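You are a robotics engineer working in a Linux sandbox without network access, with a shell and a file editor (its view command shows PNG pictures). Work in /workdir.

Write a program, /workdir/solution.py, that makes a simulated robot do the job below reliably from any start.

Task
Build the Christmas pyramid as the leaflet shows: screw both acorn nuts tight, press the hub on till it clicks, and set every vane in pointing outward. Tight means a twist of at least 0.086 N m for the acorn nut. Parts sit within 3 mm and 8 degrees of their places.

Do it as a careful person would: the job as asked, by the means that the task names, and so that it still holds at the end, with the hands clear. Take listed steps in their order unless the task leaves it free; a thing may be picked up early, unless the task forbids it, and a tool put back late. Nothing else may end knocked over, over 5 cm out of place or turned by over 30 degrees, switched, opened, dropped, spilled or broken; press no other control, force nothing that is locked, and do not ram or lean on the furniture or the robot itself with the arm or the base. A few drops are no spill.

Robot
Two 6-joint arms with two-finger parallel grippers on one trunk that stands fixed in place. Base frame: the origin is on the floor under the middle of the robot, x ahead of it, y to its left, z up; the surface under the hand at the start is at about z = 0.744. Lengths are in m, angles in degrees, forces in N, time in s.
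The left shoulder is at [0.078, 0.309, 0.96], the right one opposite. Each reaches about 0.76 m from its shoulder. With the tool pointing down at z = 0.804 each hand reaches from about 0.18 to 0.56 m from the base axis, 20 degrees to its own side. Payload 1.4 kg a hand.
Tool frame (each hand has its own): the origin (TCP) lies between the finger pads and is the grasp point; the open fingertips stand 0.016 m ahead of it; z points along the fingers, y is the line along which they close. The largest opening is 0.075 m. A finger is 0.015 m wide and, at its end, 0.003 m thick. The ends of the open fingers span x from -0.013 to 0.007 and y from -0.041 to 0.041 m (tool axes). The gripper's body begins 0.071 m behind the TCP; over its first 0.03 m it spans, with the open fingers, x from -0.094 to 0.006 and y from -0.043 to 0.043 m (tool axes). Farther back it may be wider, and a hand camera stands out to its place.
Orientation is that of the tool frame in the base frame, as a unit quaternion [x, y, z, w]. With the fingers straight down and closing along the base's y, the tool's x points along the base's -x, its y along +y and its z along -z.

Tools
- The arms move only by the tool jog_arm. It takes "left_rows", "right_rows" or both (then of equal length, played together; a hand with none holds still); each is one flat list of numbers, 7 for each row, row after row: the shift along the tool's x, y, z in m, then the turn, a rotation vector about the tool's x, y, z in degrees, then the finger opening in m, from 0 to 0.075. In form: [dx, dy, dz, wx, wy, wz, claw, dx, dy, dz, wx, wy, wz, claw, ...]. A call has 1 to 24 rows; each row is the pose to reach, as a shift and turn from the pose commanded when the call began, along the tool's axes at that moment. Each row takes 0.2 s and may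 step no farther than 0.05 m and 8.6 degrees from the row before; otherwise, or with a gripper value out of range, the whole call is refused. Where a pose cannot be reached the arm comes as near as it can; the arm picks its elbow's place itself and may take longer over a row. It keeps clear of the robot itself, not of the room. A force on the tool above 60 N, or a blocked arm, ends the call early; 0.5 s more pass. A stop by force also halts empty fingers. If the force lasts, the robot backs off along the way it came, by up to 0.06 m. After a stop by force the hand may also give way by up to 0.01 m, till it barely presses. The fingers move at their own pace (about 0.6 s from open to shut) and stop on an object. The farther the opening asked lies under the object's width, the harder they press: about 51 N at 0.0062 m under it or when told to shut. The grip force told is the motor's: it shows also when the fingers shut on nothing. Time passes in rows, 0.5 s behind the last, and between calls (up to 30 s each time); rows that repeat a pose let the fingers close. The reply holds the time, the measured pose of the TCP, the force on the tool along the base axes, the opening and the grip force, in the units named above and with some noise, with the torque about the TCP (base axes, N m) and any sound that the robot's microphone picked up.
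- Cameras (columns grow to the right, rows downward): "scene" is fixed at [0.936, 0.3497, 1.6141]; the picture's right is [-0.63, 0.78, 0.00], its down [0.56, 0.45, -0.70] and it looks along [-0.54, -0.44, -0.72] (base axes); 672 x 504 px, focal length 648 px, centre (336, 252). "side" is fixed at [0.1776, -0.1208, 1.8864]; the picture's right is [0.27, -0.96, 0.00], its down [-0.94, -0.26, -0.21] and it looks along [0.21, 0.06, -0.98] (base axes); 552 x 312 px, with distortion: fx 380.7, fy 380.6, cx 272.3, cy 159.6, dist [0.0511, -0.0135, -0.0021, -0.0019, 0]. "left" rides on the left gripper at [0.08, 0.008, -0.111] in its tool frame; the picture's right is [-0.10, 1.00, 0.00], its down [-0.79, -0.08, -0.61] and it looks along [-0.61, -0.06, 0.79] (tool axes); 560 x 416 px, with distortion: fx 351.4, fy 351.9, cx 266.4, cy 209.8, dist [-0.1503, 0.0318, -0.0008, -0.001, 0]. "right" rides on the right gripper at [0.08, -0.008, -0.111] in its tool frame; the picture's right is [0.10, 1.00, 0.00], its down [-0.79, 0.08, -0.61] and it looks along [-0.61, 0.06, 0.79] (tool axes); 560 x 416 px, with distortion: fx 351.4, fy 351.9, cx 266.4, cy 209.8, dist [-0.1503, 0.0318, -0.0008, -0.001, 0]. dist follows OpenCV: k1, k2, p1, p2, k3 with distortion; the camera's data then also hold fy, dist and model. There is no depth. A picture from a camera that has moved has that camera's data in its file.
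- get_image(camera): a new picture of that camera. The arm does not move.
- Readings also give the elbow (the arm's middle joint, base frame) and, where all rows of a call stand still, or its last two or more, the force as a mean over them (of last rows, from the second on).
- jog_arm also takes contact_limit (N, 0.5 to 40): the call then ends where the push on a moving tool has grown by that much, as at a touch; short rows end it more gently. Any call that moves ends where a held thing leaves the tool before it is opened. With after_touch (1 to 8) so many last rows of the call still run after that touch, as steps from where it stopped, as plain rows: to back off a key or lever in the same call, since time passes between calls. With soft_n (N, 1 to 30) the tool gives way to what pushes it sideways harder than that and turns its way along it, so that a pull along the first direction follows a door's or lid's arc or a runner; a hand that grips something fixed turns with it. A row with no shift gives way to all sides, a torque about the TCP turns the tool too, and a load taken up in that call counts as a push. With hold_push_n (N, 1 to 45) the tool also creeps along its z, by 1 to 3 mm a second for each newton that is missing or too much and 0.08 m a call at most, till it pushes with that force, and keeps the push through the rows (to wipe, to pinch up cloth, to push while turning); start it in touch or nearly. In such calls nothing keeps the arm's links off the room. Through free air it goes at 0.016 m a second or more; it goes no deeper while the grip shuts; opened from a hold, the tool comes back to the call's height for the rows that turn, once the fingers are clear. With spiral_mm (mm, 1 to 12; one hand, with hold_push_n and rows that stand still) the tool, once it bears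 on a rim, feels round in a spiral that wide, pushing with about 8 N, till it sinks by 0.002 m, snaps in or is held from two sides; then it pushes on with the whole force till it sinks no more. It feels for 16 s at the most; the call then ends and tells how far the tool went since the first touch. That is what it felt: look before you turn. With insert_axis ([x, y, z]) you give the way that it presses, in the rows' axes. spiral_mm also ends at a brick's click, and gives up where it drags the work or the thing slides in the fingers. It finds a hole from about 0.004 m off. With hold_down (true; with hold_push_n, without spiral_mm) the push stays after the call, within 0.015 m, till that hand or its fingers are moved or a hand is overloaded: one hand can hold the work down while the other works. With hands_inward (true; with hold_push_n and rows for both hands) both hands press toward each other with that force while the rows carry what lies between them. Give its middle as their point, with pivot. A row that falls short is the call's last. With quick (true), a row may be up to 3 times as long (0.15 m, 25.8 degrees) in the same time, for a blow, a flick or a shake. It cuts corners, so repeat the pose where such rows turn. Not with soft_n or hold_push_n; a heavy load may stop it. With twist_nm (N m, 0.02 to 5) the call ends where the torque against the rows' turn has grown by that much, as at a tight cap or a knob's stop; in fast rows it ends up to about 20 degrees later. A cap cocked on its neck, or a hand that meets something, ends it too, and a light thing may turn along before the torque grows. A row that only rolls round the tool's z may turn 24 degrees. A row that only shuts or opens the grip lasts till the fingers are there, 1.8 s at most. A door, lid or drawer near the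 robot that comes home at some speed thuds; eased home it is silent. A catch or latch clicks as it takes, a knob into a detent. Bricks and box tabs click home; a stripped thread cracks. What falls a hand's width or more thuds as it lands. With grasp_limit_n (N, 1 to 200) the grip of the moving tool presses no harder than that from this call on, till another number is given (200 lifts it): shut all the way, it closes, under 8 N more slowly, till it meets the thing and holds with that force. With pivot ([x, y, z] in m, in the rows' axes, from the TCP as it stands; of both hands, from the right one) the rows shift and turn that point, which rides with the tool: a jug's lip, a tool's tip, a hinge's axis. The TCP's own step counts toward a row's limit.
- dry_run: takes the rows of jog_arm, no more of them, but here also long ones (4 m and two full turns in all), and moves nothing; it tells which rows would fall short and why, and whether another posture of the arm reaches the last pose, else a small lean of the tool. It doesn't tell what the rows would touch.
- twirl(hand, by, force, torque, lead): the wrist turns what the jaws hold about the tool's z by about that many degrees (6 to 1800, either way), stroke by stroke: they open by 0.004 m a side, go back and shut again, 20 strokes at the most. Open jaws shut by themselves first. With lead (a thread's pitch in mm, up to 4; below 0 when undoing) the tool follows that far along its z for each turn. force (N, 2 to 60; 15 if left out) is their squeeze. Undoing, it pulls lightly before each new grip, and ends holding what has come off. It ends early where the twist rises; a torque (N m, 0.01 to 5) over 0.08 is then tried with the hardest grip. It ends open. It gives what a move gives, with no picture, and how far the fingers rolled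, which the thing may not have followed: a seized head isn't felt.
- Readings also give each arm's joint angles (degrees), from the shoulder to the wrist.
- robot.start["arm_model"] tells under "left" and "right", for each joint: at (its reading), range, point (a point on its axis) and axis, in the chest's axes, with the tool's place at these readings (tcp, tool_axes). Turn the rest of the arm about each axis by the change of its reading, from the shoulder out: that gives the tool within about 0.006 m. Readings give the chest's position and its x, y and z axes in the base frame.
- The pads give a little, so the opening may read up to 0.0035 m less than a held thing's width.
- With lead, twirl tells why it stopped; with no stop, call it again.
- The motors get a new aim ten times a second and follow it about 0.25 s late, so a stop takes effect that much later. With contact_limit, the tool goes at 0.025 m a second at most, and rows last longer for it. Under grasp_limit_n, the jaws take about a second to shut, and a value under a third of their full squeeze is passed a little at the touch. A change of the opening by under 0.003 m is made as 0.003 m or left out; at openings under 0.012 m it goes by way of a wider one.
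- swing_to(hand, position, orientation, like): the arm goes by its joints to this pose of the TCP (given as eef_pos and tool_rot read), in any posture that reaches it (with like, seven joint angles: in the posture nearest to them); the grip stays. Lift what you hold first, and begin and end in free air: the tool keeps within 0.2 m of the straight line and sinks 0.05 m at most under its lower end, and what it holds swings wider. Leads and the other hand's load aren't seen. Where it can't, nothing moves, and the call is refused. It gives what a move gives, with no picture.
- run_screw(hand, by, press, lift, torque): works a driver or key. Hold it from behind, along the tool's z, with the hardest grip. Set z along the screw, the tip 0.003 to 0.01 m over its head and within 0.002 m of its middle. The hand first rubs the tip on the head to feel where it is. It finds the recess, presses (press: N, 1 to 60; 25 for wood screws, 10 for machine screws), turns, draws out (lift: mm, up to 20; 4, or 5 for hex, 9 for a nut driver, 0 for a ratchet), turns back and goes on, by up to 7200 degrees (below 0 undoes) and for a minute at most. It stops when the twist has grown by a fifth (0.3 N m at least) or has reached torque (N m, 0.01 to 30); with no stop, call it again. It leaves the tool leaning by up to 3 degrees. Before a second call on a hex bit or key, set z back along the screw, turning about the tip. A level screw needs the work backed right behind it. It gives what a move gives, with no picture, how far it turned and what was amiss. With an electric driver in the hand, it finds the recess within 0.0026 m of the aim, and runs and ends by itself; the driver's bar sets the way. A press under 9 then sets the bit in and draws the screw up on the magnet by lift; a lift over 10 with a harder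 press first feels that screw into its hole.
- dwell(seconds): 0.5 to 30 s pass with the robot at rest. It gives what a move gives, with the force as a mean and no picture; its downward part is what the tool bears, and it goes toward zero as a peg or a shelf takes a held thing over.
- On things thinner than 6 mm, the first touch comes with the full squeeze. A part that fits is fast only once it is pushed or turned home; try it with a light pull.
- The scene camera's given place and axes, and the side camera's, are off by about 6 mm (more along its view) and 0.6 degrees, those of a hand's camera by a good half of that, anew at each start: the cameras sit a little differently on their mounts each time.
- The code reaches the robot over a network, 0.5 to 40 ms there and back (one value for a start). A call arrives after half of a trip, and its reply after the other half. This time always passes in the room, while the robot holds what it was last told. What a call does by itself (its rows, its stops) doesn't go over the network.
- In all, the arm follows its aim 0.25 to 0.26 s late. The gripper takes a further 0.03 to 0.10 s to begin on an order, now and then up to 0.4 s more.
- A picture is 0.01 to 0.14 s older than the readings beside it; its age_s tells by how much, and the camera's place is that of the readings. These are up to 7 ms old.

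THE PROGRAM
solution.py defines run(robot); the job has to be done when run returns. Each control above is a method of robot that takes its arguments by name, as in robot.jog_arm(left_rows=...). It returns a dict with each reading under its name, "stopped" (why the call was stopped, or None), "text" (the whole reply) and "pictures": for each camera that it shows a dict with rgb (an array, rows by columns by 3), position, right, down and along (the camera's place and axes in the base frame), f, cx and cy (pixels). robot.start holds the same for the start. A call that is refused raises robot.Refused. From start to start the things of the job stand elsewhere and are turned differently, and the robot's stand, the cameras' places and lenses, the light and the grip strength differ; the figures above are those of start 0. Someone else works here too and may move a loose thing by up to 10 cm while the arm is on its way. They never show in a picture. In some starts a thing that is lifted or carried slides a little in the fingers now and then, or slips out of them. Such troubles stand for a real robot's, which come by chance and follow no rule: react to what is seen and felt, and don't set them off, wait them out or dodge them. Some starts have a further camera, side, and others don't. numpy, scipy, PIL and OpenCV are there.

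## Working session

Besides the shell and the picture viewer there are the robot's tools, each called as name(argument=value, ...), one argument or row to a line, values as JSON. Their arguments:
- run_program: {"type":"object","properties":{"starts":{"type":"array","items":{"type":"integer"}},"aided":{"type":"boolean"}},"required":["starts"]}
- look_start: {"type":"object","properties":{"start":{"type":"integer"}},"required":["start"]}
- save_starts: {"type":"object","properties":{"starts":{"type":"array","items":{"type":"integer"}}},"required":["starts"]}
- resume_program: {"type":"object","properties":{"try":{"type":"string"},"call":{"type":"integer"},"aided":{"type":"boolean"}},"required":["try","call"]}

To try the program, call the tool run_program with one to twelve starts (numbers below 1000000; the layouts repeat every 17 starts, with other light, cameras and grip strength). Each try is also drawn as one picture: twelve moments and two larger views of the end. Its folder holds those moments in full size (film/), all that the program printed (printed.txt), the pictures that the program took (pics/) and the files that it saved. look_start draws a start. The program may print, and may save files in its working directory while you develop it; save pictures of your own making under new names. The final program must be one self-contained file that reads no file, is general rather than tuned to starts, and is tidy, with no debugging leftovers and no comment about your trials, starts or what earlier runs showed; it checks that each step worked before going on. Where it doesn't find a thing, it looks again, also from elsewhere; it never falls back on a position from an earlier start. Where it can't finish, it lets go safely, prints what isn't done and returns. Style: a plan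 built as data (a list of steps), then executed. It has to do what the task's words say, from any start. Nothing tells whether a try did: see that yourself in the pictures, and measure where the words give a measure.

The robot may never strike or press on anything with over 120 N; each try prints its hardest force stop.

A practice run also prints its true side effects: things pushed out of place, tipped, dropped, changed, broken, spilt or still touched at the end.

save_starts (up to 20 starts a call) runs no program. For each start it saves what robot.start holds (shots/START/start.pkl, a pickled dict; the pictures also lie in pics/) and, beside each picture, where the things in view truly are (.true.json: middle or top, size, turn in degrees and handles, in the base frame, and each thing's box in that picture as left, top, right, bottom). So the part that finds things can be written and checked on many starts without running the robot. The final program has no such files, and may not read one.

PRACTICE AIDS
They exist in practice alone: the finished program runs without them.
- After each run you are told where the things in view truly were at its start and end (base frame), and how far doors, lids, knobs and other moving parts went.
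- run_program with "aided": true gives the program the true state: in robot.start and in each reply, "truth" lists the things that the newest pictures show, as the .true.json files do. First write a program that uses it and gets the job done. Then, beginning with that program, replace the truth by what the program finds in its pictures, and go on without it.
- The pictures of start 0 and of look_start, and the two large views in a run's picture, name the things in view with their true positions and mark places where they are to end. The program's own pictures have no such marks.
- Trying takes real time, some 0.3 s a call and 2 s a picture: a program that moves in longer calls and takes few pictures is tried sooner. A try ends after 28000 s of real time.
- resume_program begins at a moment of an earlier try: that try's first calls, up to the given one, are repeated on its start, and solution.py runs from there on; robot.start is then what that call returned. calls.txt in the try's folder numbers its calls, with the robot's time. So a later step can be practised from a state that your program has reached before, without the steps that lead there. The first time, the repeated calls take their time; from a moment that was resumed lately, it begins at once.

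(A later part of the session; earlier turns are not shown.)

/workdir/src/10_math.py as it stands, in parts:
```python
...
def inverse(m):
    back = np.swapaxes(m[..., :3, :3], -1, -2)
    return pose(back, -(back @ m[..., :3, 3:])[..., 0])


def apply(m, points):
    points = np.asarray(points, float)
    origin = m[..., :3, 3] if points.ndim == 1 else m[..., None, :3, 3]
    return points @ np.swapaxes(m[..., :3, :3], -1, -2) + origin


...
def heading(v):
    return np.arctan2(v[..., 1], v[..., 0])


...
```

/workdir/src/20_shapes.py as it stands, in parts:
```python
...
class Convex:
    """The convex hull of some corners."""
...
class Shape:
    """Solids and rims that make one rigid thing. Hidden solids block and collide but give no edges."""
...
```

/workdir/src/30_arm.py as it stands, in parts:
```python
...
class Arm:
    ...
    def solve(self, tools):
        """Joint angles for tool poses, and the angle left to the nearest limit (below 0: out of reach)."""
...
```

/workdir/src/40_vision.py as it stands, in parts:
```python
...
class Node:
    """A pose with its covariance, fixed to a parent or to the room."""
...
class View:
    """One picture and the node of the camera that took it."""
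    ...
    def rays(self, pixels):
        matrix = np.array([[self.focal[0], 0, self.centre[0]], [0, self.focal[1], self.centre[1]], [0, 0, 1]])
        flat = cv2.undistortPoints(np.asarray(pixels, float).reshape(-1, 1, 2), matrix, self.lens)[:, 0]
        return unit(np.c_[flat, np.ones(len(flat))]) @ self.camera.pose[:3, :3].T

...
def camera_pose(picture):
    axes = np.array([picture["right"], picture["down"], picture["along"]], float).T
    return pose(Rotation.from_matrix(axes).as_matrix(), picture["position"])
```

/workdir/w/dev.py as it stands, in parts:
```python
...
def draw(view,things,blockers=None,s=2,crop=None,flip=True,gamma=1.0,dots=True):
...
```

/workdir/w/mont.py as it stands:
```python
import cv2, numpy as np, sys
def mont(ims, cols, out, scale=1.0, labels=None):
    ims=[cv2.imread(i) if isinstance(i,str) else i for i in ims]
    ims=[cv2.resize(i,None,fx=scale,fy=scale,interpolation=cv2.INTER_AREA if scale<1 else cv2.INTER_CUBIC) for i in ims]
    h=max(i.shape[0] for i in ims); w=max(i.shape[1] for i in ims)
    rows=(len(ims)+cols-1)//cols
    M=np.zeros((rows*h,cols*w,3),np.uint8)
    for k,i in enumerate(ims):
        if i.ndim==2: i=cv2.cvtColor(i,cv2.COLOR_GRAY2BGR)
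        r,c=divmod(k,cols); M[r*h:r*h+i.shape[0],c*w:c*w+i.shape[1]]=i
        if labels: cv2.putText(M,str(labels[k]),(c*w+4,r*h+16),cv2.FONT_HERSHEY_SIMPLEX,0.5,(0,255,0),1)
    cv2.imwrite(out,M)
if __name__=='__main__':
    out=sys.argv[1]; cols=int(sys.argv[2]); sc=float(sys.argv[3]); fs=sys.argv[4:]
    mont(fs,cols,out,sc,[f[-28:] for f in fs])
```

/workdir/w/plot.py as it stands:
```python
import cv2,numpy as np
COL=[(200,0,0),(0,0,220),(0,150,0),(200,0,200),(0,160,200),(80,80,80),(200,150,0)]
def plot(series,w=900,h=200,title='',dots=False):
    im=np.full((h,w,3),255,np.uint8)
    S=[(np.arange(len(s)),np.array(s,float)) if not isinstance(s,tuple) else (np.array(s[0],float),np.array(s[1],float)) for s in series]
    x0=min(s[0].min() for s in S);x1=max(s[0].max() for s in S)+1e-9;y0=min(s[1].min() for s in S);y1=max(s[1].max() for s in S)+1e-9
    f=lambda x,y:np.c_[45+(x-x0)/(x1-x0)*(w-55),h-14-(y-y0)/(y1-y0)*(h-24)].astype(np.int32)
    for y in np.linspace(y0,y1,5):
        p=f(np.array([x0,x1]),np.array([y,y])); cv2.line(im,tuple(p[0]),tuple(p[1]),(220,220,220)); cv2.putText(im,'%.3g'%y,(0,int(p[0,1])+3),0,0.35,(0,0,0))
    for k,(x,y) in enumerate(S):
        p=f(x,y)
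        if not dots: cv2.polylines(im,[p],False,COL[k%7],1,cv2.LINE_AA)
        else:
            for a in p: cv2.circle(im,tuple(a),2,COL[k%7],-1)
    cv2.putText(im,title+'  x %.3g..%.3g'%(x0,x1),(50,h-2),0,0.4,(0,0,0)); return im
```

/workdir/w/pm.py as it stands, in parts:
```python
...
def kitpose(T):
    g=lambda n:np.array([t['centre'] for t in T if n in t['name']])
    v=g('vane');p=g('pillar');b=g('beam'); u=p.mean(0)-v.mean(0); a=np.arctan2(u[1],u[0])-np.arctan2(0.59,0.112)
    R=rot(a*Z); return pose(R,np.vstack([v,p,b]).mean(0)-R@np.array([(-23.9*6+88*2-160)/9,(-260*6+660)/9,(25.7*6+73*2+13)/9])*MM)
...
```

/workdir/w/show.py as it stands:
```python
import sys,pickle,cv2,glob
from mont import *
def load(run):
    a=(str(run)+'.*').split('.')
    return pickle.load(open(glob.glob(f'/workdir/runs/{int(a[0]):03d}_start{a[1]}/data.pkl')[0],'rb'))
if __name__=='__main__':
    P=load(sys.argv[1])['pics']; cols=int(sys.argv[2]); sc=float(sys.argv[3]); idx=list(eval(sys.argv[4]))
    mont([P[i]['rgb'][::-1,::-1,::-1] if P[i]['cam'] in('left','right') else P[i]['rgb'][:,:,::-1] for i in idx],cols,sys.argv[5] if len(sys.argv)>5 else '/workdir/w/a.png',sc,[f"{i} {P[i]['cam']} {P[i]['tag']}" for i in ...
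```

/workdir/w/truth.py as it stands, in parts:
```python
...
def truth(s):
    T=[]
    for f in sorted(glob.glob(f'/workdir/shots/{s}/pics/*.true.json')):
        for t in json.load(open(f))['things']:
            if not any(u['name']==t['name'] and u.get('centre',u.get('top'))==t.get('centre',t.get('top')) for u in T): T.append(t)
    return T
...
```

```bash
cd /workdir && cat src/50_parts.py src/60_hand.py; cat w/dev.py
```

```text
# ---------------------------------------------------------------------------
# The kit, in millimetres. Each part's origin is the middle of its lowest face
# as it stands in the pyramid. The kit's own origin is under the base's pin,
# with x toward the leaflet.
# ---------------------------------------------------------------------------

BOARD_X, BOARD_Y, BOARD_THICKNESS = (-179.6, 138.4), (-399.1, 399.1), 12
BASE_RADIUS, BASE_TOP, WASHER_TOP, PIN_TOP = 108.9, 16.5, 20, 40
CUPS = [(x * 65.4, y * 51.1) for x in (1, -1) for y in (-1, 1)]
CUP_DEPTH = 5
PILLAR_SPAN, TENON, SHOULDER, STUD_TOP = 74, 12, 124, 142
DISC_TOP, RECESS_SPAN, RECESS_DEPTH, SPINDLE_TOP = 9.3, 31, 6, 157
BEAM_TOP = 10
HUB_TOP, HUB_BORE, SOCKET_SPAN, PEG = 16, 11, 19, 12
RACK_PEGS = [(x, y, 10.1) for x in (-145, 5) for y in (-180, -260, -340)]
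STAND_HOLES = [(89, 300, 2), (89, 360, 2)]
BATTENS = (-159, 0, 8)


def base_shape():
    pin = Turned([(8.8, BASE_TOP), (8.8, WASHER_TOP, 1), (2.3, WASHER_TOP), (2.3, PIN_TOP)])
    rims = [Rim((0, 0, BASE_TOP), BASE_RADIUS)] + [Rim((x, y, BASE_TOP), 19.5) for x, y in CUPS]
    rims += [Rim((0, side * PILLAR_SPAN, BASE_TOP), 5.5, 0) for side in (-1, 1)]
    return Shape([pin], rims, [Turned([(112, 0), (112, 12), (BASE_RADIUS, BASE_TOP)], paint="wood")])


def tray_shape():
    bars = [box((x + a, x + b), (-354.5, -165.5), (0, 21.4)) for x in (-145, 5) for a, b in ((-14.1, 14.5), (38.8, 46.6))]
    battens = [box((-176, -142), (y - 4, y + 4), (0, 7.5)) for y in (-40, 40)]
    return Shape([box(BOARD_X, BOARD_Y, (-BOARD_THICKNESS, 0)), box((73.8, 105.2), (284.3, 375.7), (0, 13.6))] + bars,
                 hidden=battens)


def carousel_shape():
    disc = Turned([(46.1, 0), (46.1, DISC_TOP, 1)], paint="wood")
    column = Turned([(8, DISC_TOP), (6.45, 12.5), (6.45, 54), (7.3, 56.5), (4.5, 60), (2.4, 60), (2.4, SPINDLE_TOP)])
    return Shape([disc, column], [Rim((side * RECESS_SPAN, 0, DISC_TOP), 9.3) for side in (-1, 1)])


def spruce_shape():
    tiers = [(13.3, 9, 1), (7, 20.3), (11.35, 20.3, 1), (5.8, 31.5), (9, 31.5, 1), (0.3, 48.8)]
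    return Shape([Turned([(8.95, 0), (8.95, 9)], paint="wood"), Turned(tiers, paint="green")])


def angel_shape():
    head = [(6.9 * np.cos(a * DEG), 41.3 + 6.9 * np.sin(a * DEG)) for a in (-60, -25, 10, 40, 70, 90)]
    return Shape([Turned([(8.95, 0), (8.95, 9.2)], paint="wood"), Turned([(12.6, 9.2, 1), (5.8, 34.4)], paint="white"),
                  Turned(head, paint="wood")])


def light_shape():
    return Shape([Turned([(18.9, 0), (18.9, 15.9, 1)], paint="white")])


def pillar_shape():
    turned = [(10.5, TENON), (10.5, 16), (7.8, 20), (9.8, 24, 1), (9.8, 27.5, 1), (7.8, 32), (8.9, 52), (8.1, 104.3),
              (9.9, 108.3, 1), (9.9, 112, 1), (7.8, 116), (10.5, 120), (10.5, SHOULDER, 1)]
    return Shape([box((-5, 5), (-5, 5), (0, TENON)), Turned(turned, paint="wood"),
                  Turned([(2.7, SHOULDER), (2.7, STUD_TOP - 1), (1.7, STUD_TOP)])])


def beam_shape():
    ends = [(12.25 * np.sin(a), side * (PILLAR_SPAN + 12.25 * np.cos(a)), z)
            for a in np.linspace(-np.pi / 2, np.pi / 2, 7) for side in (-1, 1) for z in (0, BEAM_TOP)]
    holes = [Rim((0, y, BEAM_TOP), radius) for y, radius in ((-PILLAR_SPAN, 3.7), (0, 3.2), (PILLAR_SPAN, 3.7))]
    return Shape([Convex(ends, "wood")], holes)


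def nut_shape():
    return Shape([Turned([(11.25, 0), (11.7, 10.3), (9.85, 14.2), (5.4, 18), (2.5, 19.6), (0, 20)], paint="red")])


def hub_shape():
    sockets = [Rim((SOCKET_SPAN * np.cos(a), SOCKET_SPAN * np.sin(a), 15.1), 3.3, a) for a in np.arange(6) * np.pi / 3]
    return Shape([Turned([(27, 0), (27, 15.1, 1)], paint="wood")], sockets)


def vane_shape():
    outline = [(34.5, 7.15), (84.05, 20.95), (94.05, 14), (97, 0.5)]
    blade = np.array([(x, side * y, z) for x, y in outline for side in (-1, 1) for z in (-0.7, 0.7)])
    return Shape([box((-3, 3), (-3, 3), (0, PEG)), box((-3.7, 47.8), (-3.45, 3.45), (PEG, 24.4), "wood"),
                  Convex(blade @ rot(27.3 * DEG * X).T + [0, 0, 20.5], "wood", crease=100)])


# ---------------------------------------------------------------------------
# A hand: its shape, where it truly is, and how to move it through friction.
# ---------------------------------------------------------------------------

OPEN = 0.075
# Sections through a finger: z, x of its front and back edges, y of its inner and outer faces.
FINGER = np.array([(14, 6.6, -4.6, -0.7, 2.4), (-12.2, 7.2, -29.2, 0.25, 6.6), (-50, 7.5, -66, 2.45, 22)])


def finger_shape(side):
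    sections = FINGER * [1, 1, 1, side, side]
    solids = [Convex([(x, y, s[0]) for s in sections[k:k + 2] for x in s[1:3] for y in s[3:]]) for k in (0, 1)]
    carriage = box((-94, 7.5), (side * 2, side * 23), (-68, -50))
    lines = [Line(sections[:, [1, 4, 0]]), Line(np.vstack([sections[0, [1, 3, 0]], sections[:2, [2, 3, 0]]]))]
    return Shape([], lines, solids + [carriage])


def finger_balls():
    """Balls (x, y, z, radius) that fill the finger on the side of positive y."""
    balls = []
    for z in (14, 10.5, 6, 1, -5, -11, -18, -26, -36, -48, -58):
        front, back, inner, outer = (np.interp(-z, -FINGER[:, 0], FINGER[:, k]) for k in range(1, 5))
        inner, back = max(inner, 0), back - 2 if z > -40 else -94
        radius = (outer - inner) / 2 + 0.6
        count = int(np.ceil((front - back - 2 * radius) / (1.2 * radius + 1.5))) + 1
        balls += [(x, inner + radius, z, radius) for x in np.linspace(back + radius, front - radius, count)]
    return np.array(balls) * MM


FINGER_SHAPES = {side: finger_shape(side) for side in (-1, 1)}
FINGER_BALLS = finger_balls()
PALM_SHAPE = Shape([box((-94, 6), (-46, 46), (-86, -53)), Turned([(31, -200), (31, -86)], (-44, 0))])
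BOOM_SHAPE = Shape([box((-20, 75), (-13, 13), (-132, -112)), box((72, 103), (-21, 21), (-136, -104))])
PALM_BALLS = np.array([(x, y, -69, 17) for x in (-80, -56, -32, -8) for y in (-32, -11, 11, 32)]
                      + [(-44, 0, z, 35) for z in (-105, -135)] + [(x, 0, -122, 13) for x in (-5, 12, 29, 46, 63)]
                      + [(87, 0, -120, 23)]) * MM
# Radii of the foot, the upper arm, the forearm and the wrist.
LINK_RADII = (50, 45, 40, 48)


class Hand:
    """One arm with its gripper and camera.

    The readings miss the truth by degrees, so a Kalman filter learns from every picture: the joints'
    offsets and sag, the place of the foot, the camera's seat, and a local rest that fades with travel.
    """

    OFFSET, SAG, FOOT, MOUNT, REST = (slice(k, k + 6) for k in range(0, 30, 6))
    PLAY = np.array([0.19, 0.04, 0.01, 0.03, 0.06, 0.04]) * DEG
    LOADED_PLAY = np.array([0, 0, 0, 0.1, 0.08, 0.1]) * DEG
    UNSURE_PLAY = np.array([0.06, 0.03, 0.02, 0.05, 0.06, 0.12]) * DEG

    def __init__(self, robot, side):
        start = robot.start
        self.robot, self.side, self.arm = robot, side, Arm(start, side)
        self.state = np.zeros(30)
        self.state[self.SAG] = np.array([0, 1.3, 0.3, 5.5, 6.5, 0]) * DEG
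        self.cov = block_diag(np.diag(np.array([0.6, 0.6, 0.5, 3, 1.5, 2.5]) * DEG) ** 2,
                              np.diag(np.array([0, 1, 1, 2.5, 4, 0]) * DEG) ** 2,
                              spread(15, (0.7, 0.8, 1)), spread(3.2, 0.35), spread(1.2, 0.25))
        self.joints, self.slack, self.bias = self.arm.read(start), np.zeros(6), np.zeros(6)
        self.command = self.arm.forward(self.joints)
        self.mount = inverse(self.command) @ camera_pose(start["pictures"][side])
        self.opening, self.held, self.in_hand = OPEN, None, np.eye(4)
        lengths = norm(np.diff(self.arm.skeleton(self.joints), axis=0)) / MM
        self.links = [Shape([Turned([(0.6 * r, -r), (r, -0.4 * r), (r, length + 0.4 * r), (0.6 * r, length + r)])])
                      for r, length in zip(LINK_RADII, lengths)]
        self.note(start)

    # What the hand knows of itself.

    def note(self, reply):
        joints = self.arm.read(reply)
        self.pass_through(joints)
        self.reply, self.width = reply, reply[self.side + "_gripper_width"]
        self.force, self.torque = (np.array(reply[self.side + key]) for key in ("_ft_force", "_wrist_torque"))

    def pass_through(self, joints):
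        self.slack = np.clip(self.slack - (joints - self.joints), -self.PLAY, self.PLAY)
        self.joints = joints

    def overhang(self, joints):
        """The lever of the hand's weight about each joint."""
        frames = self.arm.frames(joints)
        weight = apply(frames[5] @ self.arm.tool, [-0.04, 0, -0.11])
        levers = [weight - apply(frame, point) for frame, point in zip(frames, self.arm.points)]
        axes = [frame[..., :3, :3] @ axis for frame, axis in zip(frames, self.arm.axes)]
        return np.stack([r[..., 0] * a[..., 1] - r[..., 1] * a[..., 0] for r, a in zip(levers, axes)], axis=-1)

    def true_joints(self, joints):
        overhang = self.overhang(joints)
        sag = self.state[self.SAG] * overhang + self.LOADED_PLAY * np.tanh(overhang / 0.003)
        return joints + self.slack + self.state[self.OFFSET] + sag

    @property
    def stand(self):
        return nudged(shift(self.arm.foot), self.state[self.FOOT]) @ shift(-self.arm.foot)

    def tool_at(self, joints):
        return nudged(self.stand @ self.arm.forward(self.true_joints(joints)), self.state[self.REST])

    @property
    def pose(self):
        return self.tool_at(self.joints)

    @property
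    def eye(self):
        """The camera's pose in the tool frame."""
        return nudged(self.mount, self.state[self.MOUNT])

    def solve(self, tools, rounds=3):
        """Joint readings that truly put the tool at these poses, and the room left to the limits."""
        joints, room = self.arm.solve(inverse(self.stand) @ tools)
        for _ in range(rounds):
            joints, room = self.arm.solve(self.arm.forward(joints) @ inverse(self.tool_at(joints)) @ tools)
        return joints, room

    def nodes(self, joints=None, width=None):
        """The hand as solids: two fingers, palm, camera boom, then the links."""
        joints, width = self.joints if joints is None else joints, self.width if width is None else width
        tool = self.tool_at(joints)
        nodes = [Node(tool @ shift(side * width / 2 * Y), shape=FINGER_SHAPES[side]) for side in (-1, 1)]
        nodes += [Node(tool, shape=PALM_SHAPE), Node(tool, shape=BOOM_SHAPE)]
        points = apply(self.stand, self.arm.skeleton(self.true_joints(joints)))
        nodes += [Node(pose(tilt_onto(Z, b - a), a), shape=link) for a, b, link in zip(points, points[1:], self.links)]
        for node in nodes:
            node.margin = 1.5 * MM
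        return nodes

    def balls(self, joints, width):
        """Centres and radii of balls that fill fingers, palm and arm, for a stack of postures."""
        finger = FINGER_BALLS + [0, width / 2, 0, 0]
        local = np.vstack([finger, finger * [1, -1, 1, 1], PALM_BALLS])
        points = apply(self.stand, self.arm.skeleton(self.true_joints(joints)))
        centres, radii = [apply(self.tool_at(joints), local[:, :3])], [local[:, 3]]
        for link, count in ((1, 5), (2, 6), (3, 3)):
            share = np.linspace(0, 1, count)[:, None]
            centres.append(points[:, link, None] * (1 - share) + points[:, link + 1, None] * share)
            radii.append(np.full(count, LINK_RADII[link] * MM))
        return np.concatenate(centres, axis=1), np.concatenate(radii)

    def camera_slope(self):
        """How the camera's pose changes with the filter's state."""
        tool = self.pose
        eye = (tool @ self.eye)[:3, 3]
        carried = lever(eye - tool[:3, 3])
        by_joint = carried @ self.arm.jacobian(self.true_joints(self.joints))
        return np.hstack([by_joint, by_joint * self.overhang(self.joints), lever(eye - self.arm.foot),
                          block_diag(tool[:3, :3], tool[:3, :3]), carried])

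    def learn(self, slope, twist, cov):
        """Takes over what a fit made of slope @ state: its change and its new covariance."""
        before = slope @ self.cov @ slope.T
        gain = np.linalg.solve(before, slope @ self.cov).T
        self.state = self.state + gain @ twist
        self.cov = self.cov - gain @ (before - cov) @ gain.T

    # Moving.

    def friction(self, joints):
        """How far each joint trails its command."""
        return (np.array([0.22, 0.3, 0.45, 0.3, 0.36, 0.3]) + np.abs(self.overhang(joints)) * [0, 0.8, 0.2, 0.5, 0, 0]) * DEG

    def send(self, commands, **options):
        """Plays joint commands as rows. Tells whether they ran to their end."""
        tools = self.arm.forward(np.array(commands))
        for first in range(0, len(tools), 24):
            steps = inverse(self.command) @ tools[first:first + 24]
            shifts, turns = np.round(steps[:, :3, 3], 4), np.round(rotvec(steps[:, :3, :3]) / DEG, 2)
            rows = np.c_[shifts, turns, np.full(len(steps), self.opening)]
            reply = self.robot.jog_arm(**{self.side + "_rows": rows.ravel().tolist()}, **options)
            self.command = self.command @ pose(rot(turns[-1] * DEG), shifts[-1])
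            if reply["stopped"]:
                break
        self.note(reply)
        return not reply["stopped"]

    def follow(self, path, **options):
        """Runs through postures, a row each, with every joint led by as much as it trails."""
        lead, commands = np.zeros(6), []
        for joints in path:
            lead = np.clip(lead + (joints - self.joints) / (0.1 * DEG), -1, 1)
            commands.append(joints + self.bias + lead * self.friction(joints))
            self.pass_through(joints)
        return self.send(commands, **options)
import glob,sys,pickle,time,json
sys.path.insert(0,'/workdir/w')
for _f in sorted(glob.glob('/workdir/src/*.py')): exec(compile(open(_f).read(),_f,'exec'))
from mont import mont
from show import load
from plot import plot
np.set_printoptions(suppress=True,precision=2,linewidth=200)
def draw(view,things,blockers=None,s=2,crop=None,flip=True,gamma=1.0,dots=True):
    im=cv2.resize(view.rgb[:,:,::-1].astype(np.uint8),None,fx=s,fy=s,interpolation=cv2.INTER_CUBIC)
    if gamma!=1: im=(255*(im/255.)**gamma).astype(np.uint8)
    for t in things:
        o=Outline(view,t,things if blockers is None else blockers)
        if not len(o.points): continue
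        px=o.projected()[0]; sp=o.support()
        for p,q in zip(px,sp):
            c=(0,255,0) if q>0.4 else (255,0,255)
            x,y=((p+.5)*s-.5)
            if s>=3: cv2.circle(im,(int(round(x)),int(round(y))),1,c,-1)
            elif s>=1.5: im[int(y):int(y)+2,int(x):int(x)+2]=c
            else: im[int(round(y)),int(round(x))]=c
    if crop is not None:
        c,r=crop; c=view.pixels(np.array(c))[0]; rx,ry=np.broadcast_to(r,2)
        x0=int(np.clip(c[0]-rx,0,view.size[0]-2*rx)*s); y0=int(np.clip(c[1]-ry,0,view.size[1]-2*ry)*s); im=im[y0:y0+int(2*ry*s),x0:x0+int(2*rx*s)]
    return np.ascontiguousarray(im[::-1,::-1] if flip and view.size[0]==560 else im)
def tw(t): return np.r_[t[:3]*1000,t[3:]/DEG]
def tool_pose(r,h): return pose(Rotation.from_quat(r[h+'_tool_rot']).as_matrix(),r[h+'_eef_pos'])
def shapefit(make,par,names,jobs,iters=3,sig=1.2,prior=3.0):
    """make(par)-> sets shapes; jobs: list of Fit"""
    for it in range(iters):
        n=len(names); H=np.eye(n)/prior**2; g=np.zeros(n); data=[]
        make(par)
        for F in jobs:
            F.refine((sig,))
            if not F.trace(): continue
            rows=[]
            for o in F.outlines:
                px,nr,mo=o.projected(F.free); off,w=o.view.crossings(px,nr)
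                eye=apply(inverse(o.thing.pose),o.view.camera.position)
                step=3.0*max(1.0,(o.thing.shape.radius/0.09)**0.6)*norm(eye-o.thing.shape.centre)/o.view.focal[0]
                allp=o.thing.shape.edges(eye,step)[0]
                from scipy.spatial import cKDTree
                idx=cKDTree(allp).query(o.points)[1]
                rows.append([o,px,nr,np.einsum('ni,nik->nk',nr,mo)@F.roots,off,w,eye,step,idx,len(allp),np.zeros((len(px),n))])
            data.append((F,rows))
        for k,nm in enumerate(names):
            p2=dict(par); p2[nm]+=1e-3; make(p2)
            for F,rows in data:
                for r in rows:
                    o=r[0]; allp=o.thing.shape.edges(r[6],r[7])[0]
                    d,i=cKDTree(allp).query(o.points)
                    r[10][:,k]=np.where(d<2e-5,np.sum((o.view.pixels(apply(o.thing.pose,allp[i]))[0]-r[1])*r[2],1)/1e-3,0)
        make(par)
        for F,rows in data:
            A=np.vstack([r[3] for r in rows]);B=np.vstack([r[10] for r in rows]);off=np.vstack([r[4] for r in rows]);w=np.vstack([r[5] for r in rows])
            l=w*np.exp(-.5*(off/sig)**2); sh=l/(l.sum(1,keepdims=True)+.25)/1.3**2; W=sh.sum(1); b=(sh*off).sum(1)
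            AA=(A.T*W)@A+np.eye(A.shape[1]); AB=(A.T*W)@B; ga=A.T@b-F.state
            H+=(B.T*W)@B-AB.T@np.linalg.solve(AA,AB); g+=B.T@b-AB.T@np.linalg.solve(AA,ga)
        d=np.linalg.solve(H,g)*1.3
        for k,nm in enumerate(names): par[nm]+=d[k]
    make(par); sd=np.sqrt(np.diag(np.linalg.inv(H)))
    print(' '.join(f'{nm}={par[nm]:.2f}({sd[k]:.2f},{d[k]:+.2f})' for k,nm in enumerate(names)),'q',np.mean([F.quality for F in jobs]).round(3))
```

View /workdir/start0/pics/000_scene.png

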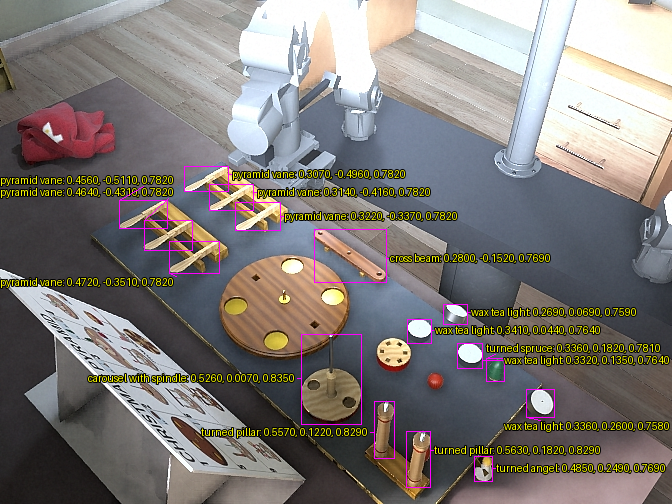

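```bash
cd /workdir && cat solution.py; cat w/pm.py | head -60; cat w/truth.py; cat shots/5/pics/*scene.true.json | head -60; ls shots/5 shots/5/pics; tail -5 runs/013_start6/calls.txt
```

```text
import sys; sys.path.insert(0,'/workdir/w')
from pm import *
from kin import ori
def run(robot):
    sys.stdout=open('log.txt','w',buffering=1); rng=np.random.default_rng(0)
    h=Hand(robot,'right')
    def go(T):
        q,room=h.solve(T); assert room>0.02,(q,room)
        n=int(np.abs(q-h.joints).sum()/.1)+2; h.follow(np.linspace(h.joints,q,n+1)[1:])
    go(pose(ori(30,12,20),[.44,-.08,.9])); q0=h.joints.copy()
    for js in([3,4],[2,0]):
      m=np.zeros(6); m[js]=1
      for mode in'ABCDEFG':
        E=[];O=[]
        for rep in range(12):
            q=h.joints.copy(); aim=np.where(m,q0+rng.normal(size=6)*.15*DEG,q); f=h.friction(aim)
            back=lambda b:[aim-m*(b*DEG+f)]*2
            fw=lambda b:aim+m*(f-b*DEG)
            rows=dict(A=back(1)+[fw(0)],B=back(1)+[fw(b) for b in(.75,.5,.25,0)],C=back(2)+[fw(0)],D=back(.5)+[fw(0)],
               E=[aim+m*(f+a*DEG)*(-1)**j for j,a in enumerate(np.linspace(.6,-.1,6)) for _ in(0,1)]+[aim],
               F=back(1)+[fw(0),fw(0),aim-m*f*.5,aim-m*f*.5]*3+[aim],G=back(1)+[fw(0),fw(0),aim])[mode]
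            h.send(rows); E.append((h.joints-aim)/DEG)
        E=np.array(E); print(js,mode,'mean',E.mean(0),'std',E.std(0),E[:,js[0]])
    E=[]
    for rep in range(12):
        q=h.joints.copy(); s=(-1)**(rep//3); aim=q+np.eye(6)[1]*s*.5*DEG; f=h.friction(q)*np.eye(6)[1]*s
        h.send([q+f*.5,(q+aim)/2+f,aim+f]); E.append((h.joints-aim)/DEG)
    print(np.array(E).T)
from dev import *
from truth import truth
import os
par=dict(hdz=1.2,fr=9,az=9,ar=12.5,az2=35,ar2=5,hd=6.5,hc=41.3,e0=9,e1=20,e2=31,f0=13,f1=11,f2=8.5,g0=8.5,g1=6,eh=49,nr0=11.5,cR=46,lr=19,lh=16,cz1=53,b3=3,vy=0,px=0,py=0,pR=10.5,qa=4,qb=8,qc=11.5,qd=15,qf=19,qg=7.5,qw=7.5,qe=10,pz=40,bz0=0,bz1=10,bl=86.5,bx=0,H=24,R=108.7,cx=66.2,cy=51.7,cr=20.2,sq=75,sh=6.25,wr=9,wh=3,pr=2.4,ph=23.5,R2=110,z2=2,R3=112,z3=7,z4=12,
 x0=-186,x1=142,y0=-400,y1=396,
 w0=-160,w1=-132,wy0=-165,wy1=-355,wz=21,t0=-108,t1=-100.5,tz=21.5,
 s0=73,s1=103,sy0=283,sy1=377,sz=14,
 vx=-146,vz=21.5,v0=-3.5,vl=48.5,vw=3.5,vh=12,u0=37,b0=7.5,u1=84.5,b1=22.5,u2=94,b2=14,u3=97.5,ba=35,bt=1,bz=6,
 pa=3.5,pb=6.5,pw=7.5,pc=10,pd=14,pe=10,pf=19,pg=8,pk=8.3,PL=112,ST=18,sr=3,
 bw=12.3,bh=75,br=4.8,bm=4.7,
 ch=10,cb=1,ho=30,hr=9.7,c1=8,c2=6.5,cz=56,cz2=60,c3=7.8,sp=2.5,
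 HR=27,HH=18,hz=16,hs=18,hq=3.9,nr=12,nz=12,nh=21,n1=10,n2=6)
if os.path.exists('/workdir/w/par.json'): par.update(json.load(open('/workdir/w/par.json')))
def shapes(p):
    globals().update({'_'+k:v for k,v in p.items()}); S={}
    b=Shape([Turned([(_wr,_H),(_wr,_H+_wh,1),(_pr,_H+_wh),(_pr,_H+_ph)],(_bx,0))],
      [Rim((_bx,0,_H),_R)]+[Rim((_bx+a*_cx,b*_cy,_H),_cr) for a in(-1,1) for b in(-1,1)]+[Rim((_bx,a*_sq,_H),_sh,0) for a in(-1,1)],[Turned([(_R,0),(_R,_H)],(_bx,0))])
    S['base']=b
    S['board']=Shape([box((_x0,_x1),(_y0,_y1),(-12,0))])
    S['rack']=Shape([box((_w0,_w1),(_wy1,_wy0),(0,_wz)),box((_t0,_t1),(_wy1,_wy0),(0,_tz))])
    S['stand']=Shape([box((_s0,_s1),(_sy0,_sy1),(0,_sz))])
    c,s=np.cos(_ba*DEG),np.sin(_ba*DEG)
    S['vane']=Shape([box((_vx+_v0,_vx+_vl),(-_vw,_vw),(_vz,_vz+_vh)),Convex([(_vx+u,k*v*c-t*s,_vz+_bz+k*v*s+t*c) for u,v in((_u0,_b0),(_u1,_b1),(_u2,_b2),(_u3,_b3)) for k in(-1,1) for t in(-_bt,_bt)],crease=100)])
    S['pillar']=Shape([Turned([(e[0],14+e[1])+e[2:] for e in [(_pR,0),(_pR,_pa),(_pw,_pb),(_pe,_pc,1),(_pe,_pd,1),(_pg,_pf),(_pk,_pz)]]+[(e[0],14+_PL-e[1])+e[2:] for e in [(_qg,_qf),(_qe,_qd,1),(_qe,_qc,1),(_qw,_qb),(_pR,_qa),(_pR,0,1)]]+[(_sr,14+_PL),(_sr,14+_PL+_ST-1),(_sr-1,14+_PL+_ST)],(_px,_py))])
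    an=np.linspace(-np.pi/2,np.pi/2,7)
    S['beam']=Shape([Convex([(_bw*np.sin(a),k*(_bl-_bw+_bw*np.cos(a)),z) for a in an for k in(-1,1) for z in(_bz0,_bz1)])],[Rim((0,y,_bz1),r) for y,r in((-_bh,_br),(0,_bm),(_bh,_br))])
    S['light']=Shape([Turned([(19,0),(19,16,1)])])
    S['carousel']=Shape([Turned([(46,_cb),(46,_ch,1),(_c1,_ch),(_c2,_ch+4),(_c2,_cz-3),(_c3,_cz),(4.5,_cz2),(_sp,_cz2),(_sp,157)])],[Rim((k*_ho,0,_ch),_hr) for k in(-1,1)])
    S['hub']=Shape([Turned([(_HR,0),(_HR,_hz,1),(_HR-.8,_HH)])],[Rim((_hs*np.cos(a),_hs*np.sin(a),_HH-_hdz),_hq,a) for a in np.arange(6)*np.pi/3])
    S['nut']=Shape([Turned([(_nr-.7,0),(_nr,1),(_nr,_nz),(_n1,_nz+.5*(_nh-_nz)),(_n2,_nz+.866*(_nh-_nz)),(2.5,_nh-.2),(0,_nh)])])
    S['nut']=Shape([Turned([(_nr0,0),(_nr,_nz),(_n1,_nz+.4*(_nh-_nz)),(_n2,_nz+.8*(_nh-_nz)),(2.5,_nh-.4),(0,_nh)])])
    S['angel']=Shape([Turned([(_fr,0),(_fr,_az),(_ar,_az,1),(_ar2,_az2)]+[(_hd*np.cos(a*DEG),_hc+_hd*np.sin(a*DEG)) for a in(-55,-20,10,40,70,90)])])
    S['spruce']=Shape([Turned([(_fr,0),(_fr,_e0),(_f0,_e0,1),(_g0,_e1),(_f1,_e1,1),(_g1,_e2),(_f2,_e2,1),(.3,_eh)])])
    S['light']=Shape([Turned([(_lr,0),(_lr,_lh,1)])])
    S['carousel']=Shape([Turned([(_cR,_cb),(_cR,_ch,1),(_c1,_ch),(_c2,_ch+3),(_c2,_cz1),(_c3,_cz),(4.5,_cz2),(_sp,_cz2),(_sp,157)])],[Rim((k*_ho,0,_ch),_hr) for k in(-1,1)])
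    return S
ALL=[]
def mk(p):
    S=shapes(p)
    for n in ALL: n.shape=S[n.name]
def kitpose(T):
    g=lambda n:np.array([t['centre'] for t in T if n in t['name']])
    v=g('vane');p=g('pillar');b=g('beam'); u=p.mean(0)-v.mean(0); a=np.arctan2(u[1],u[0])-np.arctan2(0.59,0.112)
    R=rot(a*Z); return pose(R,np.vstack([v,p,b]).mean(0)-R@np.array([(-23.9*6+88*2-160)/9,(-260*6+660)/9,(25.7*6+73*2+13)/9])*MM)
def world(s,T=None):
    T=T or truth(s); K=Node(kitpose(T)); W=[]
    def add(name,p=(0,0,0)): W.append(Node(shift(np.array(p)*MM),parent=K,name=name))
    add('base');add('board');add('rack');add('rack',(150,0,0));add('stand');add('beam',(-160,0,8))
    for x in(0,150):
        for y in(-180,-260,-340): add('vane',(x,y,0))
    for y in(300,360): add('pillar',(88,y,0))
    for t in T:
        if t['tilt']==0 and abs(t['foot_top_z'][0]-K.position[2])<0.002:
            for nm in('light','carousel'):
                if nm in t['name']: W.append(Node(pose(rot(Z*(t['yaw']+90)*DEG),[*t['centre'][:2],K.position[2]]),name=nm))
    ALL.extend(W); mk(par); return K,W
def fingers(tool,w):
    o=[]
    for s in(-1,1):
        n=Node(shift([0,s*w/2,0]),parent=tool,shape=Shape([Convex([(x,s*y,z) for x,y,z in[(6,0,16),(-9,0,16),(6,3,16),(-9,3,16),(6,0,-60),(6,25,-60),(-80,0,-60),(-80,25,-60)]])])); n.margin=0.003; o.append(n)
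import json,glob,sys
def truth(s):
    T=[]
    for f in sorted(glob.glob(f'/workdir/shots/{s}/pics/*.true.json')):
        for t in json.load(open(f))['things']:
            if not any(u['name']==t['name'] and u.get('centre',u.get('top'))==t.get('centre',t.get('top')) for u in T): T.append(t)
    return T
if __name__=='__main__':
  for s in sys.argv[1:]:
    print('==',s)
    for t in truth(s):
        if t['name'] in('pyramid vane',): continue
        print({k:v for k,v in t.items() if k!='box'})
{"time_s": 0.0, "things": [{"name": "carousel with spindle", "centre": [0.452, 0.184, 0.825], "size": [0.092, 0.092, 0.157], "yaw": -60.0, "tilt": 0, "foot_top_z": [0.747, 0.904], "box": [173, 189, 243, 307]}, {"name": "turned angel", "centre": [0.424, 0.4, 0.759], "size": [0.025, 0.025, 0.048], "yaw": 21.0, "tilt": 0, "foot_top_z": [0.735, 0.783], "box": [142, 400, 170, 434]}, {"name": "turned spruce", "centre": [0.412, 0.326, 0.771], "size": [0.026, 0.026, 0.049], "yaw": 71.0, "tilt": 0, "foot_top_z": [0.747, 0.796], "box": [181, 345, 205, 377]}, {"name": "turned pillar", "centre": [0.472, 0.284, 0.82], "size": [0.021, 0.021, 0.142], "yaw": -90.0, "tilt": 0, "foot_top_z": [0.749, 0.891], "box": [135, 250, 170, 334]}, {"name": "turned pillar", "centre": [0.471, 0.344, 0.82], "size": [0.021, 0.021, 0.142], "yaw": -90.0, "tilt": 0, "foot_top_z": [0.749, 0.891], "box": [109, 288, 149, 373]}, {"name": "cross beam", "centre": [0.224, -0.016, 0.76], "size": [0.173, 0.025, 0.01], "yaw": -90.0, "tilt": 0, "foot_top_z": [0.755, 0.765], "box": [386, 173, 421, 251]}, {"name": "pyramid vane", "centre": [0.435, -0.196, 0.772], "size": [0.101, 0.038, 0.031], "yaw": 0.0, "tilt": 0, "foot_top_z": [0.757, 0.788], "box": [313, 114, 331, 125]}, {"name": "pyramid vane", "centre": [0.435, -0.276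, 0.772], "size": [0.101, 0.038, 0.031], "yaw": 0.0, "tilt": 0, "foot_top_z": [0.757, 0.788], "box": [315, 89, 343, 101]}, {"name": "pyramid vane", "centre": [0.435, -0.356, 0.772], "size": [0.101, 0.038, 0.031], "yaw": 0.0, "tilt": 0, "foot_top_z": [0.757, 0.788], "box": [301, 66, 343, 77]}, {"name": "pyramid vane", "centre": [0.285, -0.196, 0.772], "size": [0.101, 0.038, 0.031], "yaw": 0.0, "tilt": 0, "foot_top_z": [0.757, 0.788], "box": [359, 123, 419, 138]}, {"name": "pyramid vane", "centre": [0.285, -0.276, 0.772], "size": [0.101, 0.038, 0.031], "yaw": 0.0, "tilt": 0, "foot_top_z": [0.757, 0.788], "box": [370, 99, 427, 113]}, {"name": "pyramid vane", "centre": [0.285, -0.356, 0.772], "size": [0.101, 0.038, 0.031], "yaw": 0.0, "tilt": 0, "foot_top_z": [0.757, 0.788], "box": [399, 78, 434, 89]}, {"name": "wax tea light", "centre": [0.247, 0.134, 0.755], "size": [0.038, 0.038, 0.016], "yaw": -90.0, "tilt": 0, "foot_top_z": [0.747, 0.763], "box": [352, 265, 381, 294]}, {"name": "wax tea light", "centre": [0.174, 0.215, 0.743], "size": [0.038, 0.038, 0.016], "yaw": 168.0, "tilt": 0, "foot_top_z": [0.735, 0.751], "box": [393, 327, 414, 358]}, {"name": "wax tea light", "centre": [0.247, 0.274, 0.755], "size": [0.038, 0.038, 0.016], "yaw": -90.0, "tilt": 0, "foot_top_z": [0.747, 0.763], "box": [324, 345, 356, 378]}, {"name": "wax tea light", "centre": [0.264, 0.347, 0.755], "size": [0.038, 0.038, 0.016], "yaw": -18.0, "tilt": 0, "foot_top_z": [0.747, 0.763], "box": [291, 391, 325, 427]}]}shots/5:
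pics
start.pkl

shots/5/pics:
000_left.json
000_left.png
000_left.true.json
000_right.json
000_right.png
000_right.true.json
000_scene.json
000_scene.png
000_scene.true.json
000_side.json
000_side.png
000_side.true.json
178 340.6 s jog_arm
179 341.8 s jog_arm
180 342.9 s jog_arm
181 344.1 s jog_arm
182 345.2 s jog_arm
```

```bash
cd /workdir && cat > w/t16.py <<'E'
from pm import *
shelf=Shape([box((-130,130),(-400,400),(870,890))])
ims=[]
for s in (5,6):
    st=pickle.load(open(f'shots/{s}/start.pkl','rb'))
    print(Arm(st,'left').points[:2], st['chest position'])
    K=kitpose(truth(s))
    N=[Node(np.eye(4),shape=shelf),Node(K,shape=Shape([Convex([(x,y,z) for y in(-220,220) for x,z in((230,-12),(380,220),(400,-12))])]))]
    for c in('scene','side'):
        if c not in st['pictures']: continue
        p=st['pictures'][c]; v=View(p,Node(camera_pose(p))); im=draw(v,N,s=1.5); ims.append(cv2.copyMakeBorder(im,0,756-im.shape[0],0,1008-im.shape[1],0))
while len(ims)<4: ims.append(ims[0]*0)
cv2.imwrite('w/a.png',np.vstack([np.hstack(ims[:2]),np.hstack(ims[2:4])]))
E
python3 w/t16.py
```

```text
[[0.06 0.3  0.92]
 [0.08 0.3  0.96]] [-0.0, 0.0001, 0.9601]
[[0.06 0.3  0.92]
 [0.07 0.31 0.96]] [-0.0001, 0.0002, 0.96]
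```

View /workdir/w/a.png

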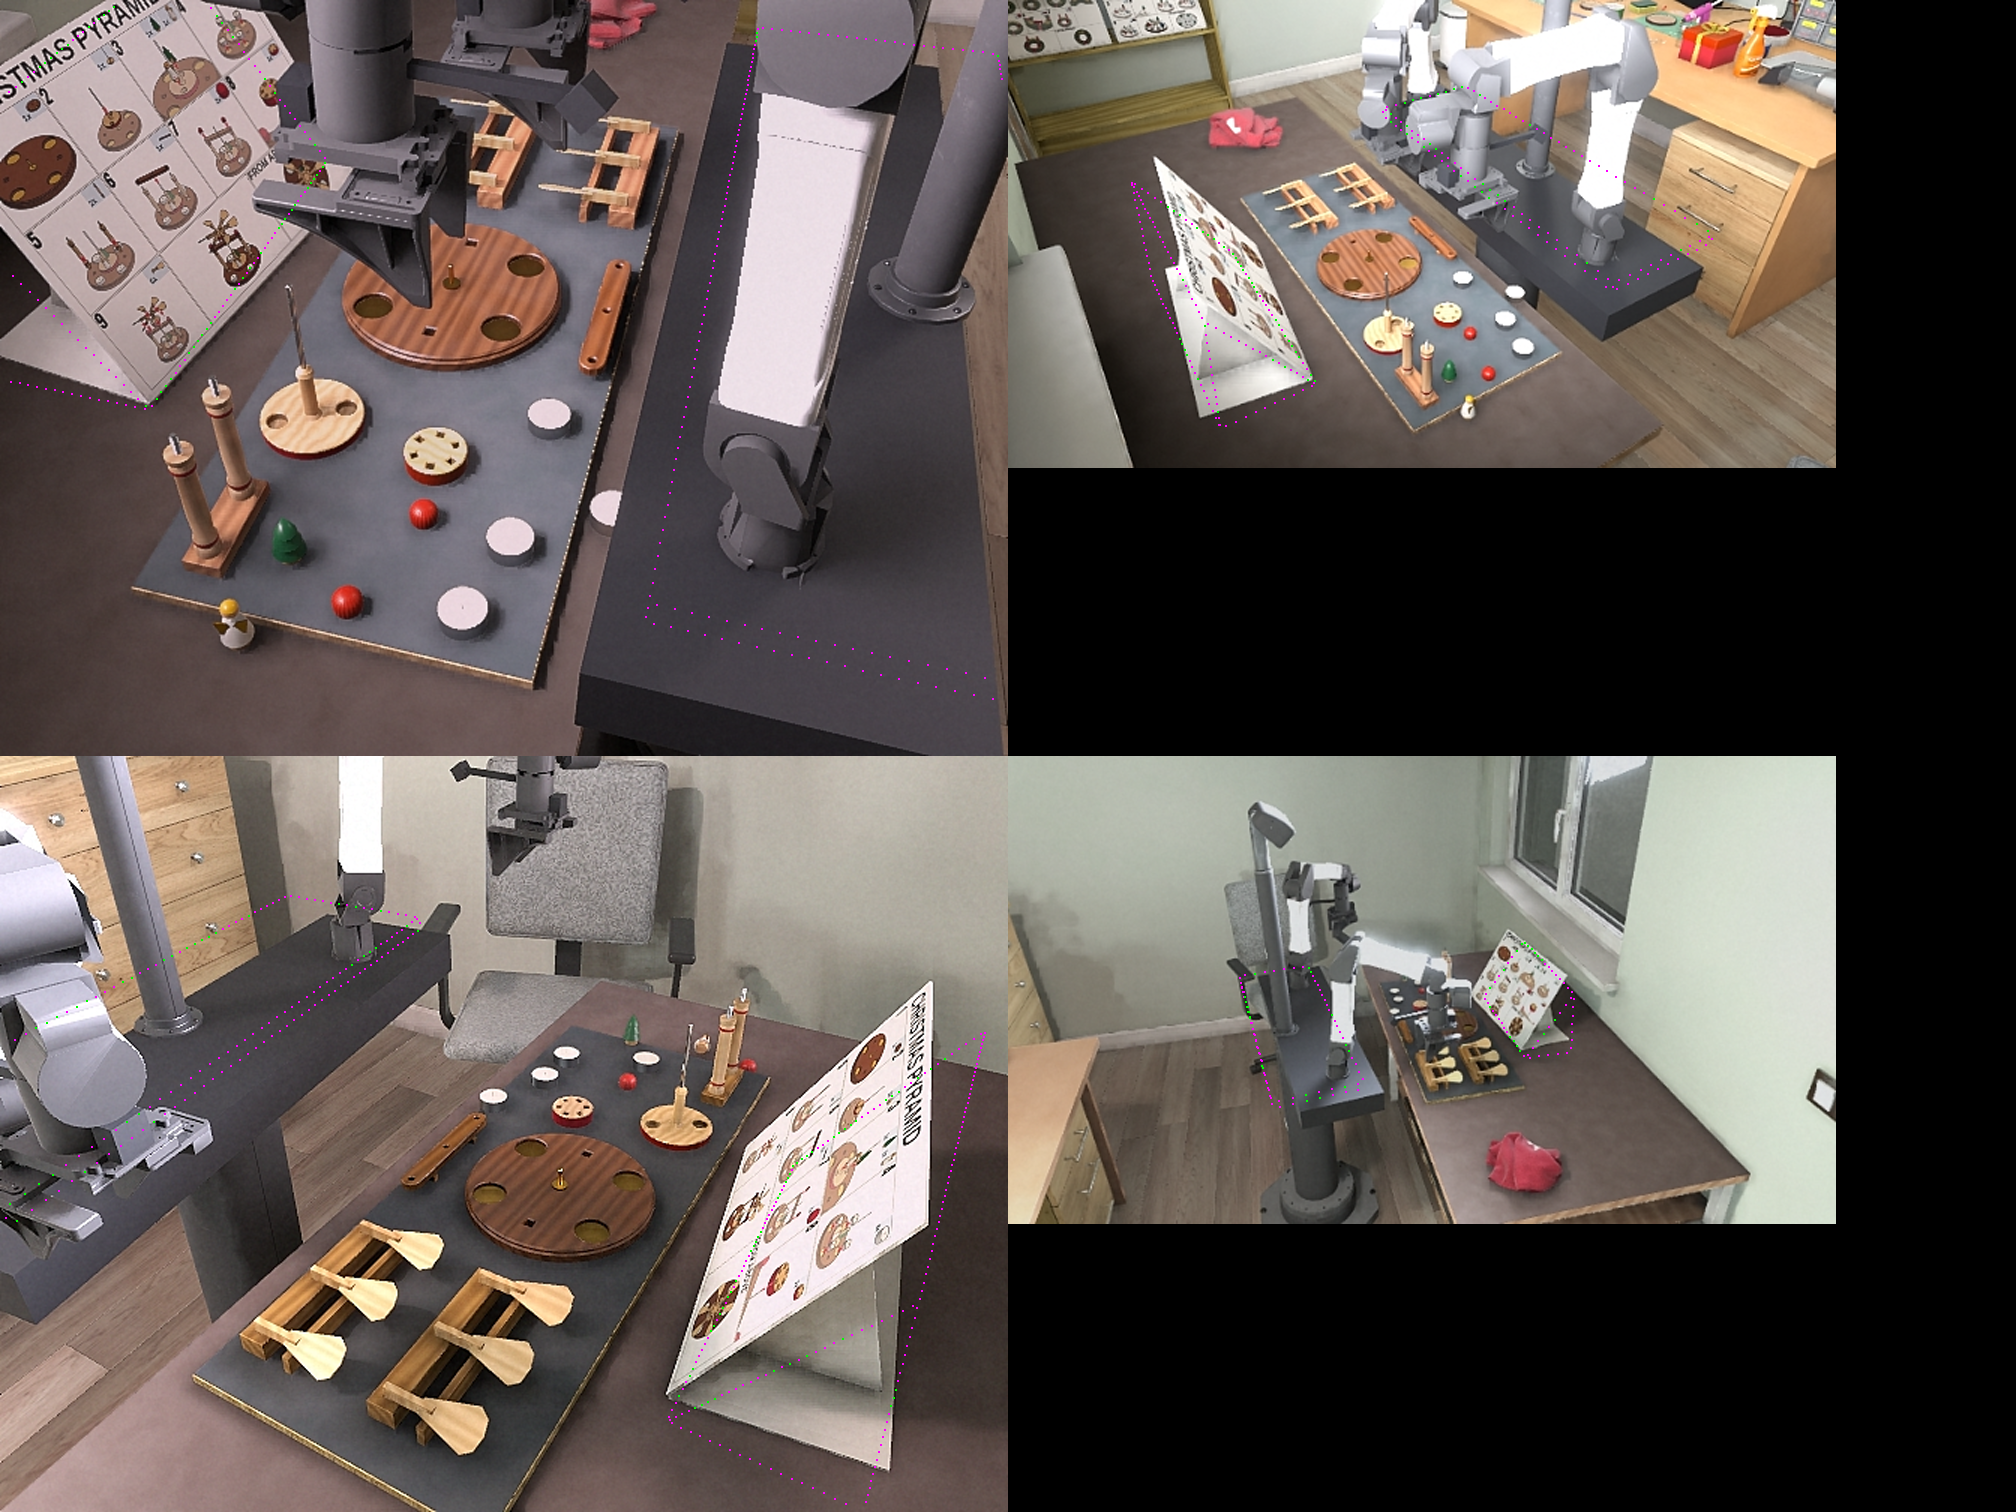

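```bash
cd /workdir && cat > w/t16.py <<'E'
from pm import *
def tri(s,a,b):
    st=pickle.load(open(f'shots/{s}/start.pkl','rb')); A=np.zeros((3,3));g=np.zeros(3)
    for c,p in(('scene',a),('side',b)):
        v=View(st['pictures'][c],Node(camera_pose(st['pictures'][c]))); r=v.rays([(np.array(p)%[1008,756])/1.5])[0]; M=np.eye(3)-np.outer(r,r); A+=M; g+=M@v.camera.position
    P=np.linalg.solve(A,g); print(P*1000,apply(inverse(kitpose(truth(s))),P)*1000)
tri(5,(582,672),(1607,318));tri(5,(576,722),(1604,340));tri(5,(920,288),(1537,168));tri(5,(150,403),(1313,379))
tri(6,(932,981),(1508,929));tri(6,(928,1226),(1567,962));tri(6,(668,1394),(1513,1047)); tri(6,(449,937),(1358,965));tri(6,(167,1020),(1286,1028));tri(6,(601,981),(1365,968))
leaf=Shape([Convex([(x,y,z) for y in(-215,215) for x,z in((225,-12),(350,250),(390,-12))])])
ims=[]
for s in range(17):
    st=pickle.load(open(f'shots/{s}/start.pkl','rb')); K=kitpose(truth(s)); print(s,K[:3,3]*1000,round(heading(K[:3,0])/DEG,1),'side' in st['pictures'])
    p=st['pictures']['scene']; v=View(p,Node(camera_pose(p))); ims.append(cv2.resize(draw(v,[Node(K,shape=leaf)],s=3),(400,300),interpolation=cv2.INTER_AREA))
while len(ims)<20: ims.append(ims[0]*0)
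cv2.imwrite('w/a.png',np.vstack([np.hstack(ims[k:k+5]) for k in range(0,20,5)]))
E
python3 w/t16.py
```

```text
[162.13 428.77 844.62] [-221.24  444.94   98.09]
[161.94 434.93 794.73] [-221.43  451.1    48.19]
[-46.59   3.1  858.97] [-430.31   19.44  112.44]
[614.51 197.16 737.54] [230.94 212.96  -9.  ]
[ 874.19  171.5  1019.35] [318.71 231.08 262.81]
[ 863.66 -279.35 1068.01] [ 359.95 -218.    311.48]
[ 722.09 -225.48  750.95] [ 213.14 -180.72   -5.59]
[283.91 210.1  951.87] [-272.11  201.73  195.33]
[-25.38 -16.18 873.24] [-553.4   -58.53  116.71]
[400.29 552.66 760.65] [-195.78  555.38    4.11]
0 [ 439.15 -167.49  756.2 ] -5.8 True
1 [446.32 -87.1  749.2 ] 2.8 True
2 [460.16  48.64 751.53] 0.8 True
3 [421.75 -52.63 744.53] -4.8 True
4 [ 505.56 -116.7   754.2 ] -1.4 True
5 [383.74 -15.99 746.53] 0.0 True
6 [531.09 -21.51 756.53] -6.6 True
7 [ 471.7  -199.14  753.2 ] -7.0 True
8 [537.83 -91.28 750.2 ] -6.8 True
9 [ 549.55 -189.    759.53] -4.3 True
10 [481.16  18.72 749.2 ] -0.6 True
11 [391.92 -15.77 761.2 ] -4.5 True
12 [375.4    3.18 754.2 ] 1.8 True
13 [454.97 -99.73 754.2 ] -3.2 True
14 [371.45 -61.36 752.2 ] -4.9 True
15 [479.99  -3.6  747.2 ] 3.9 True
16 [401.32  -5.21 748.2 ] -6.9 True
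```

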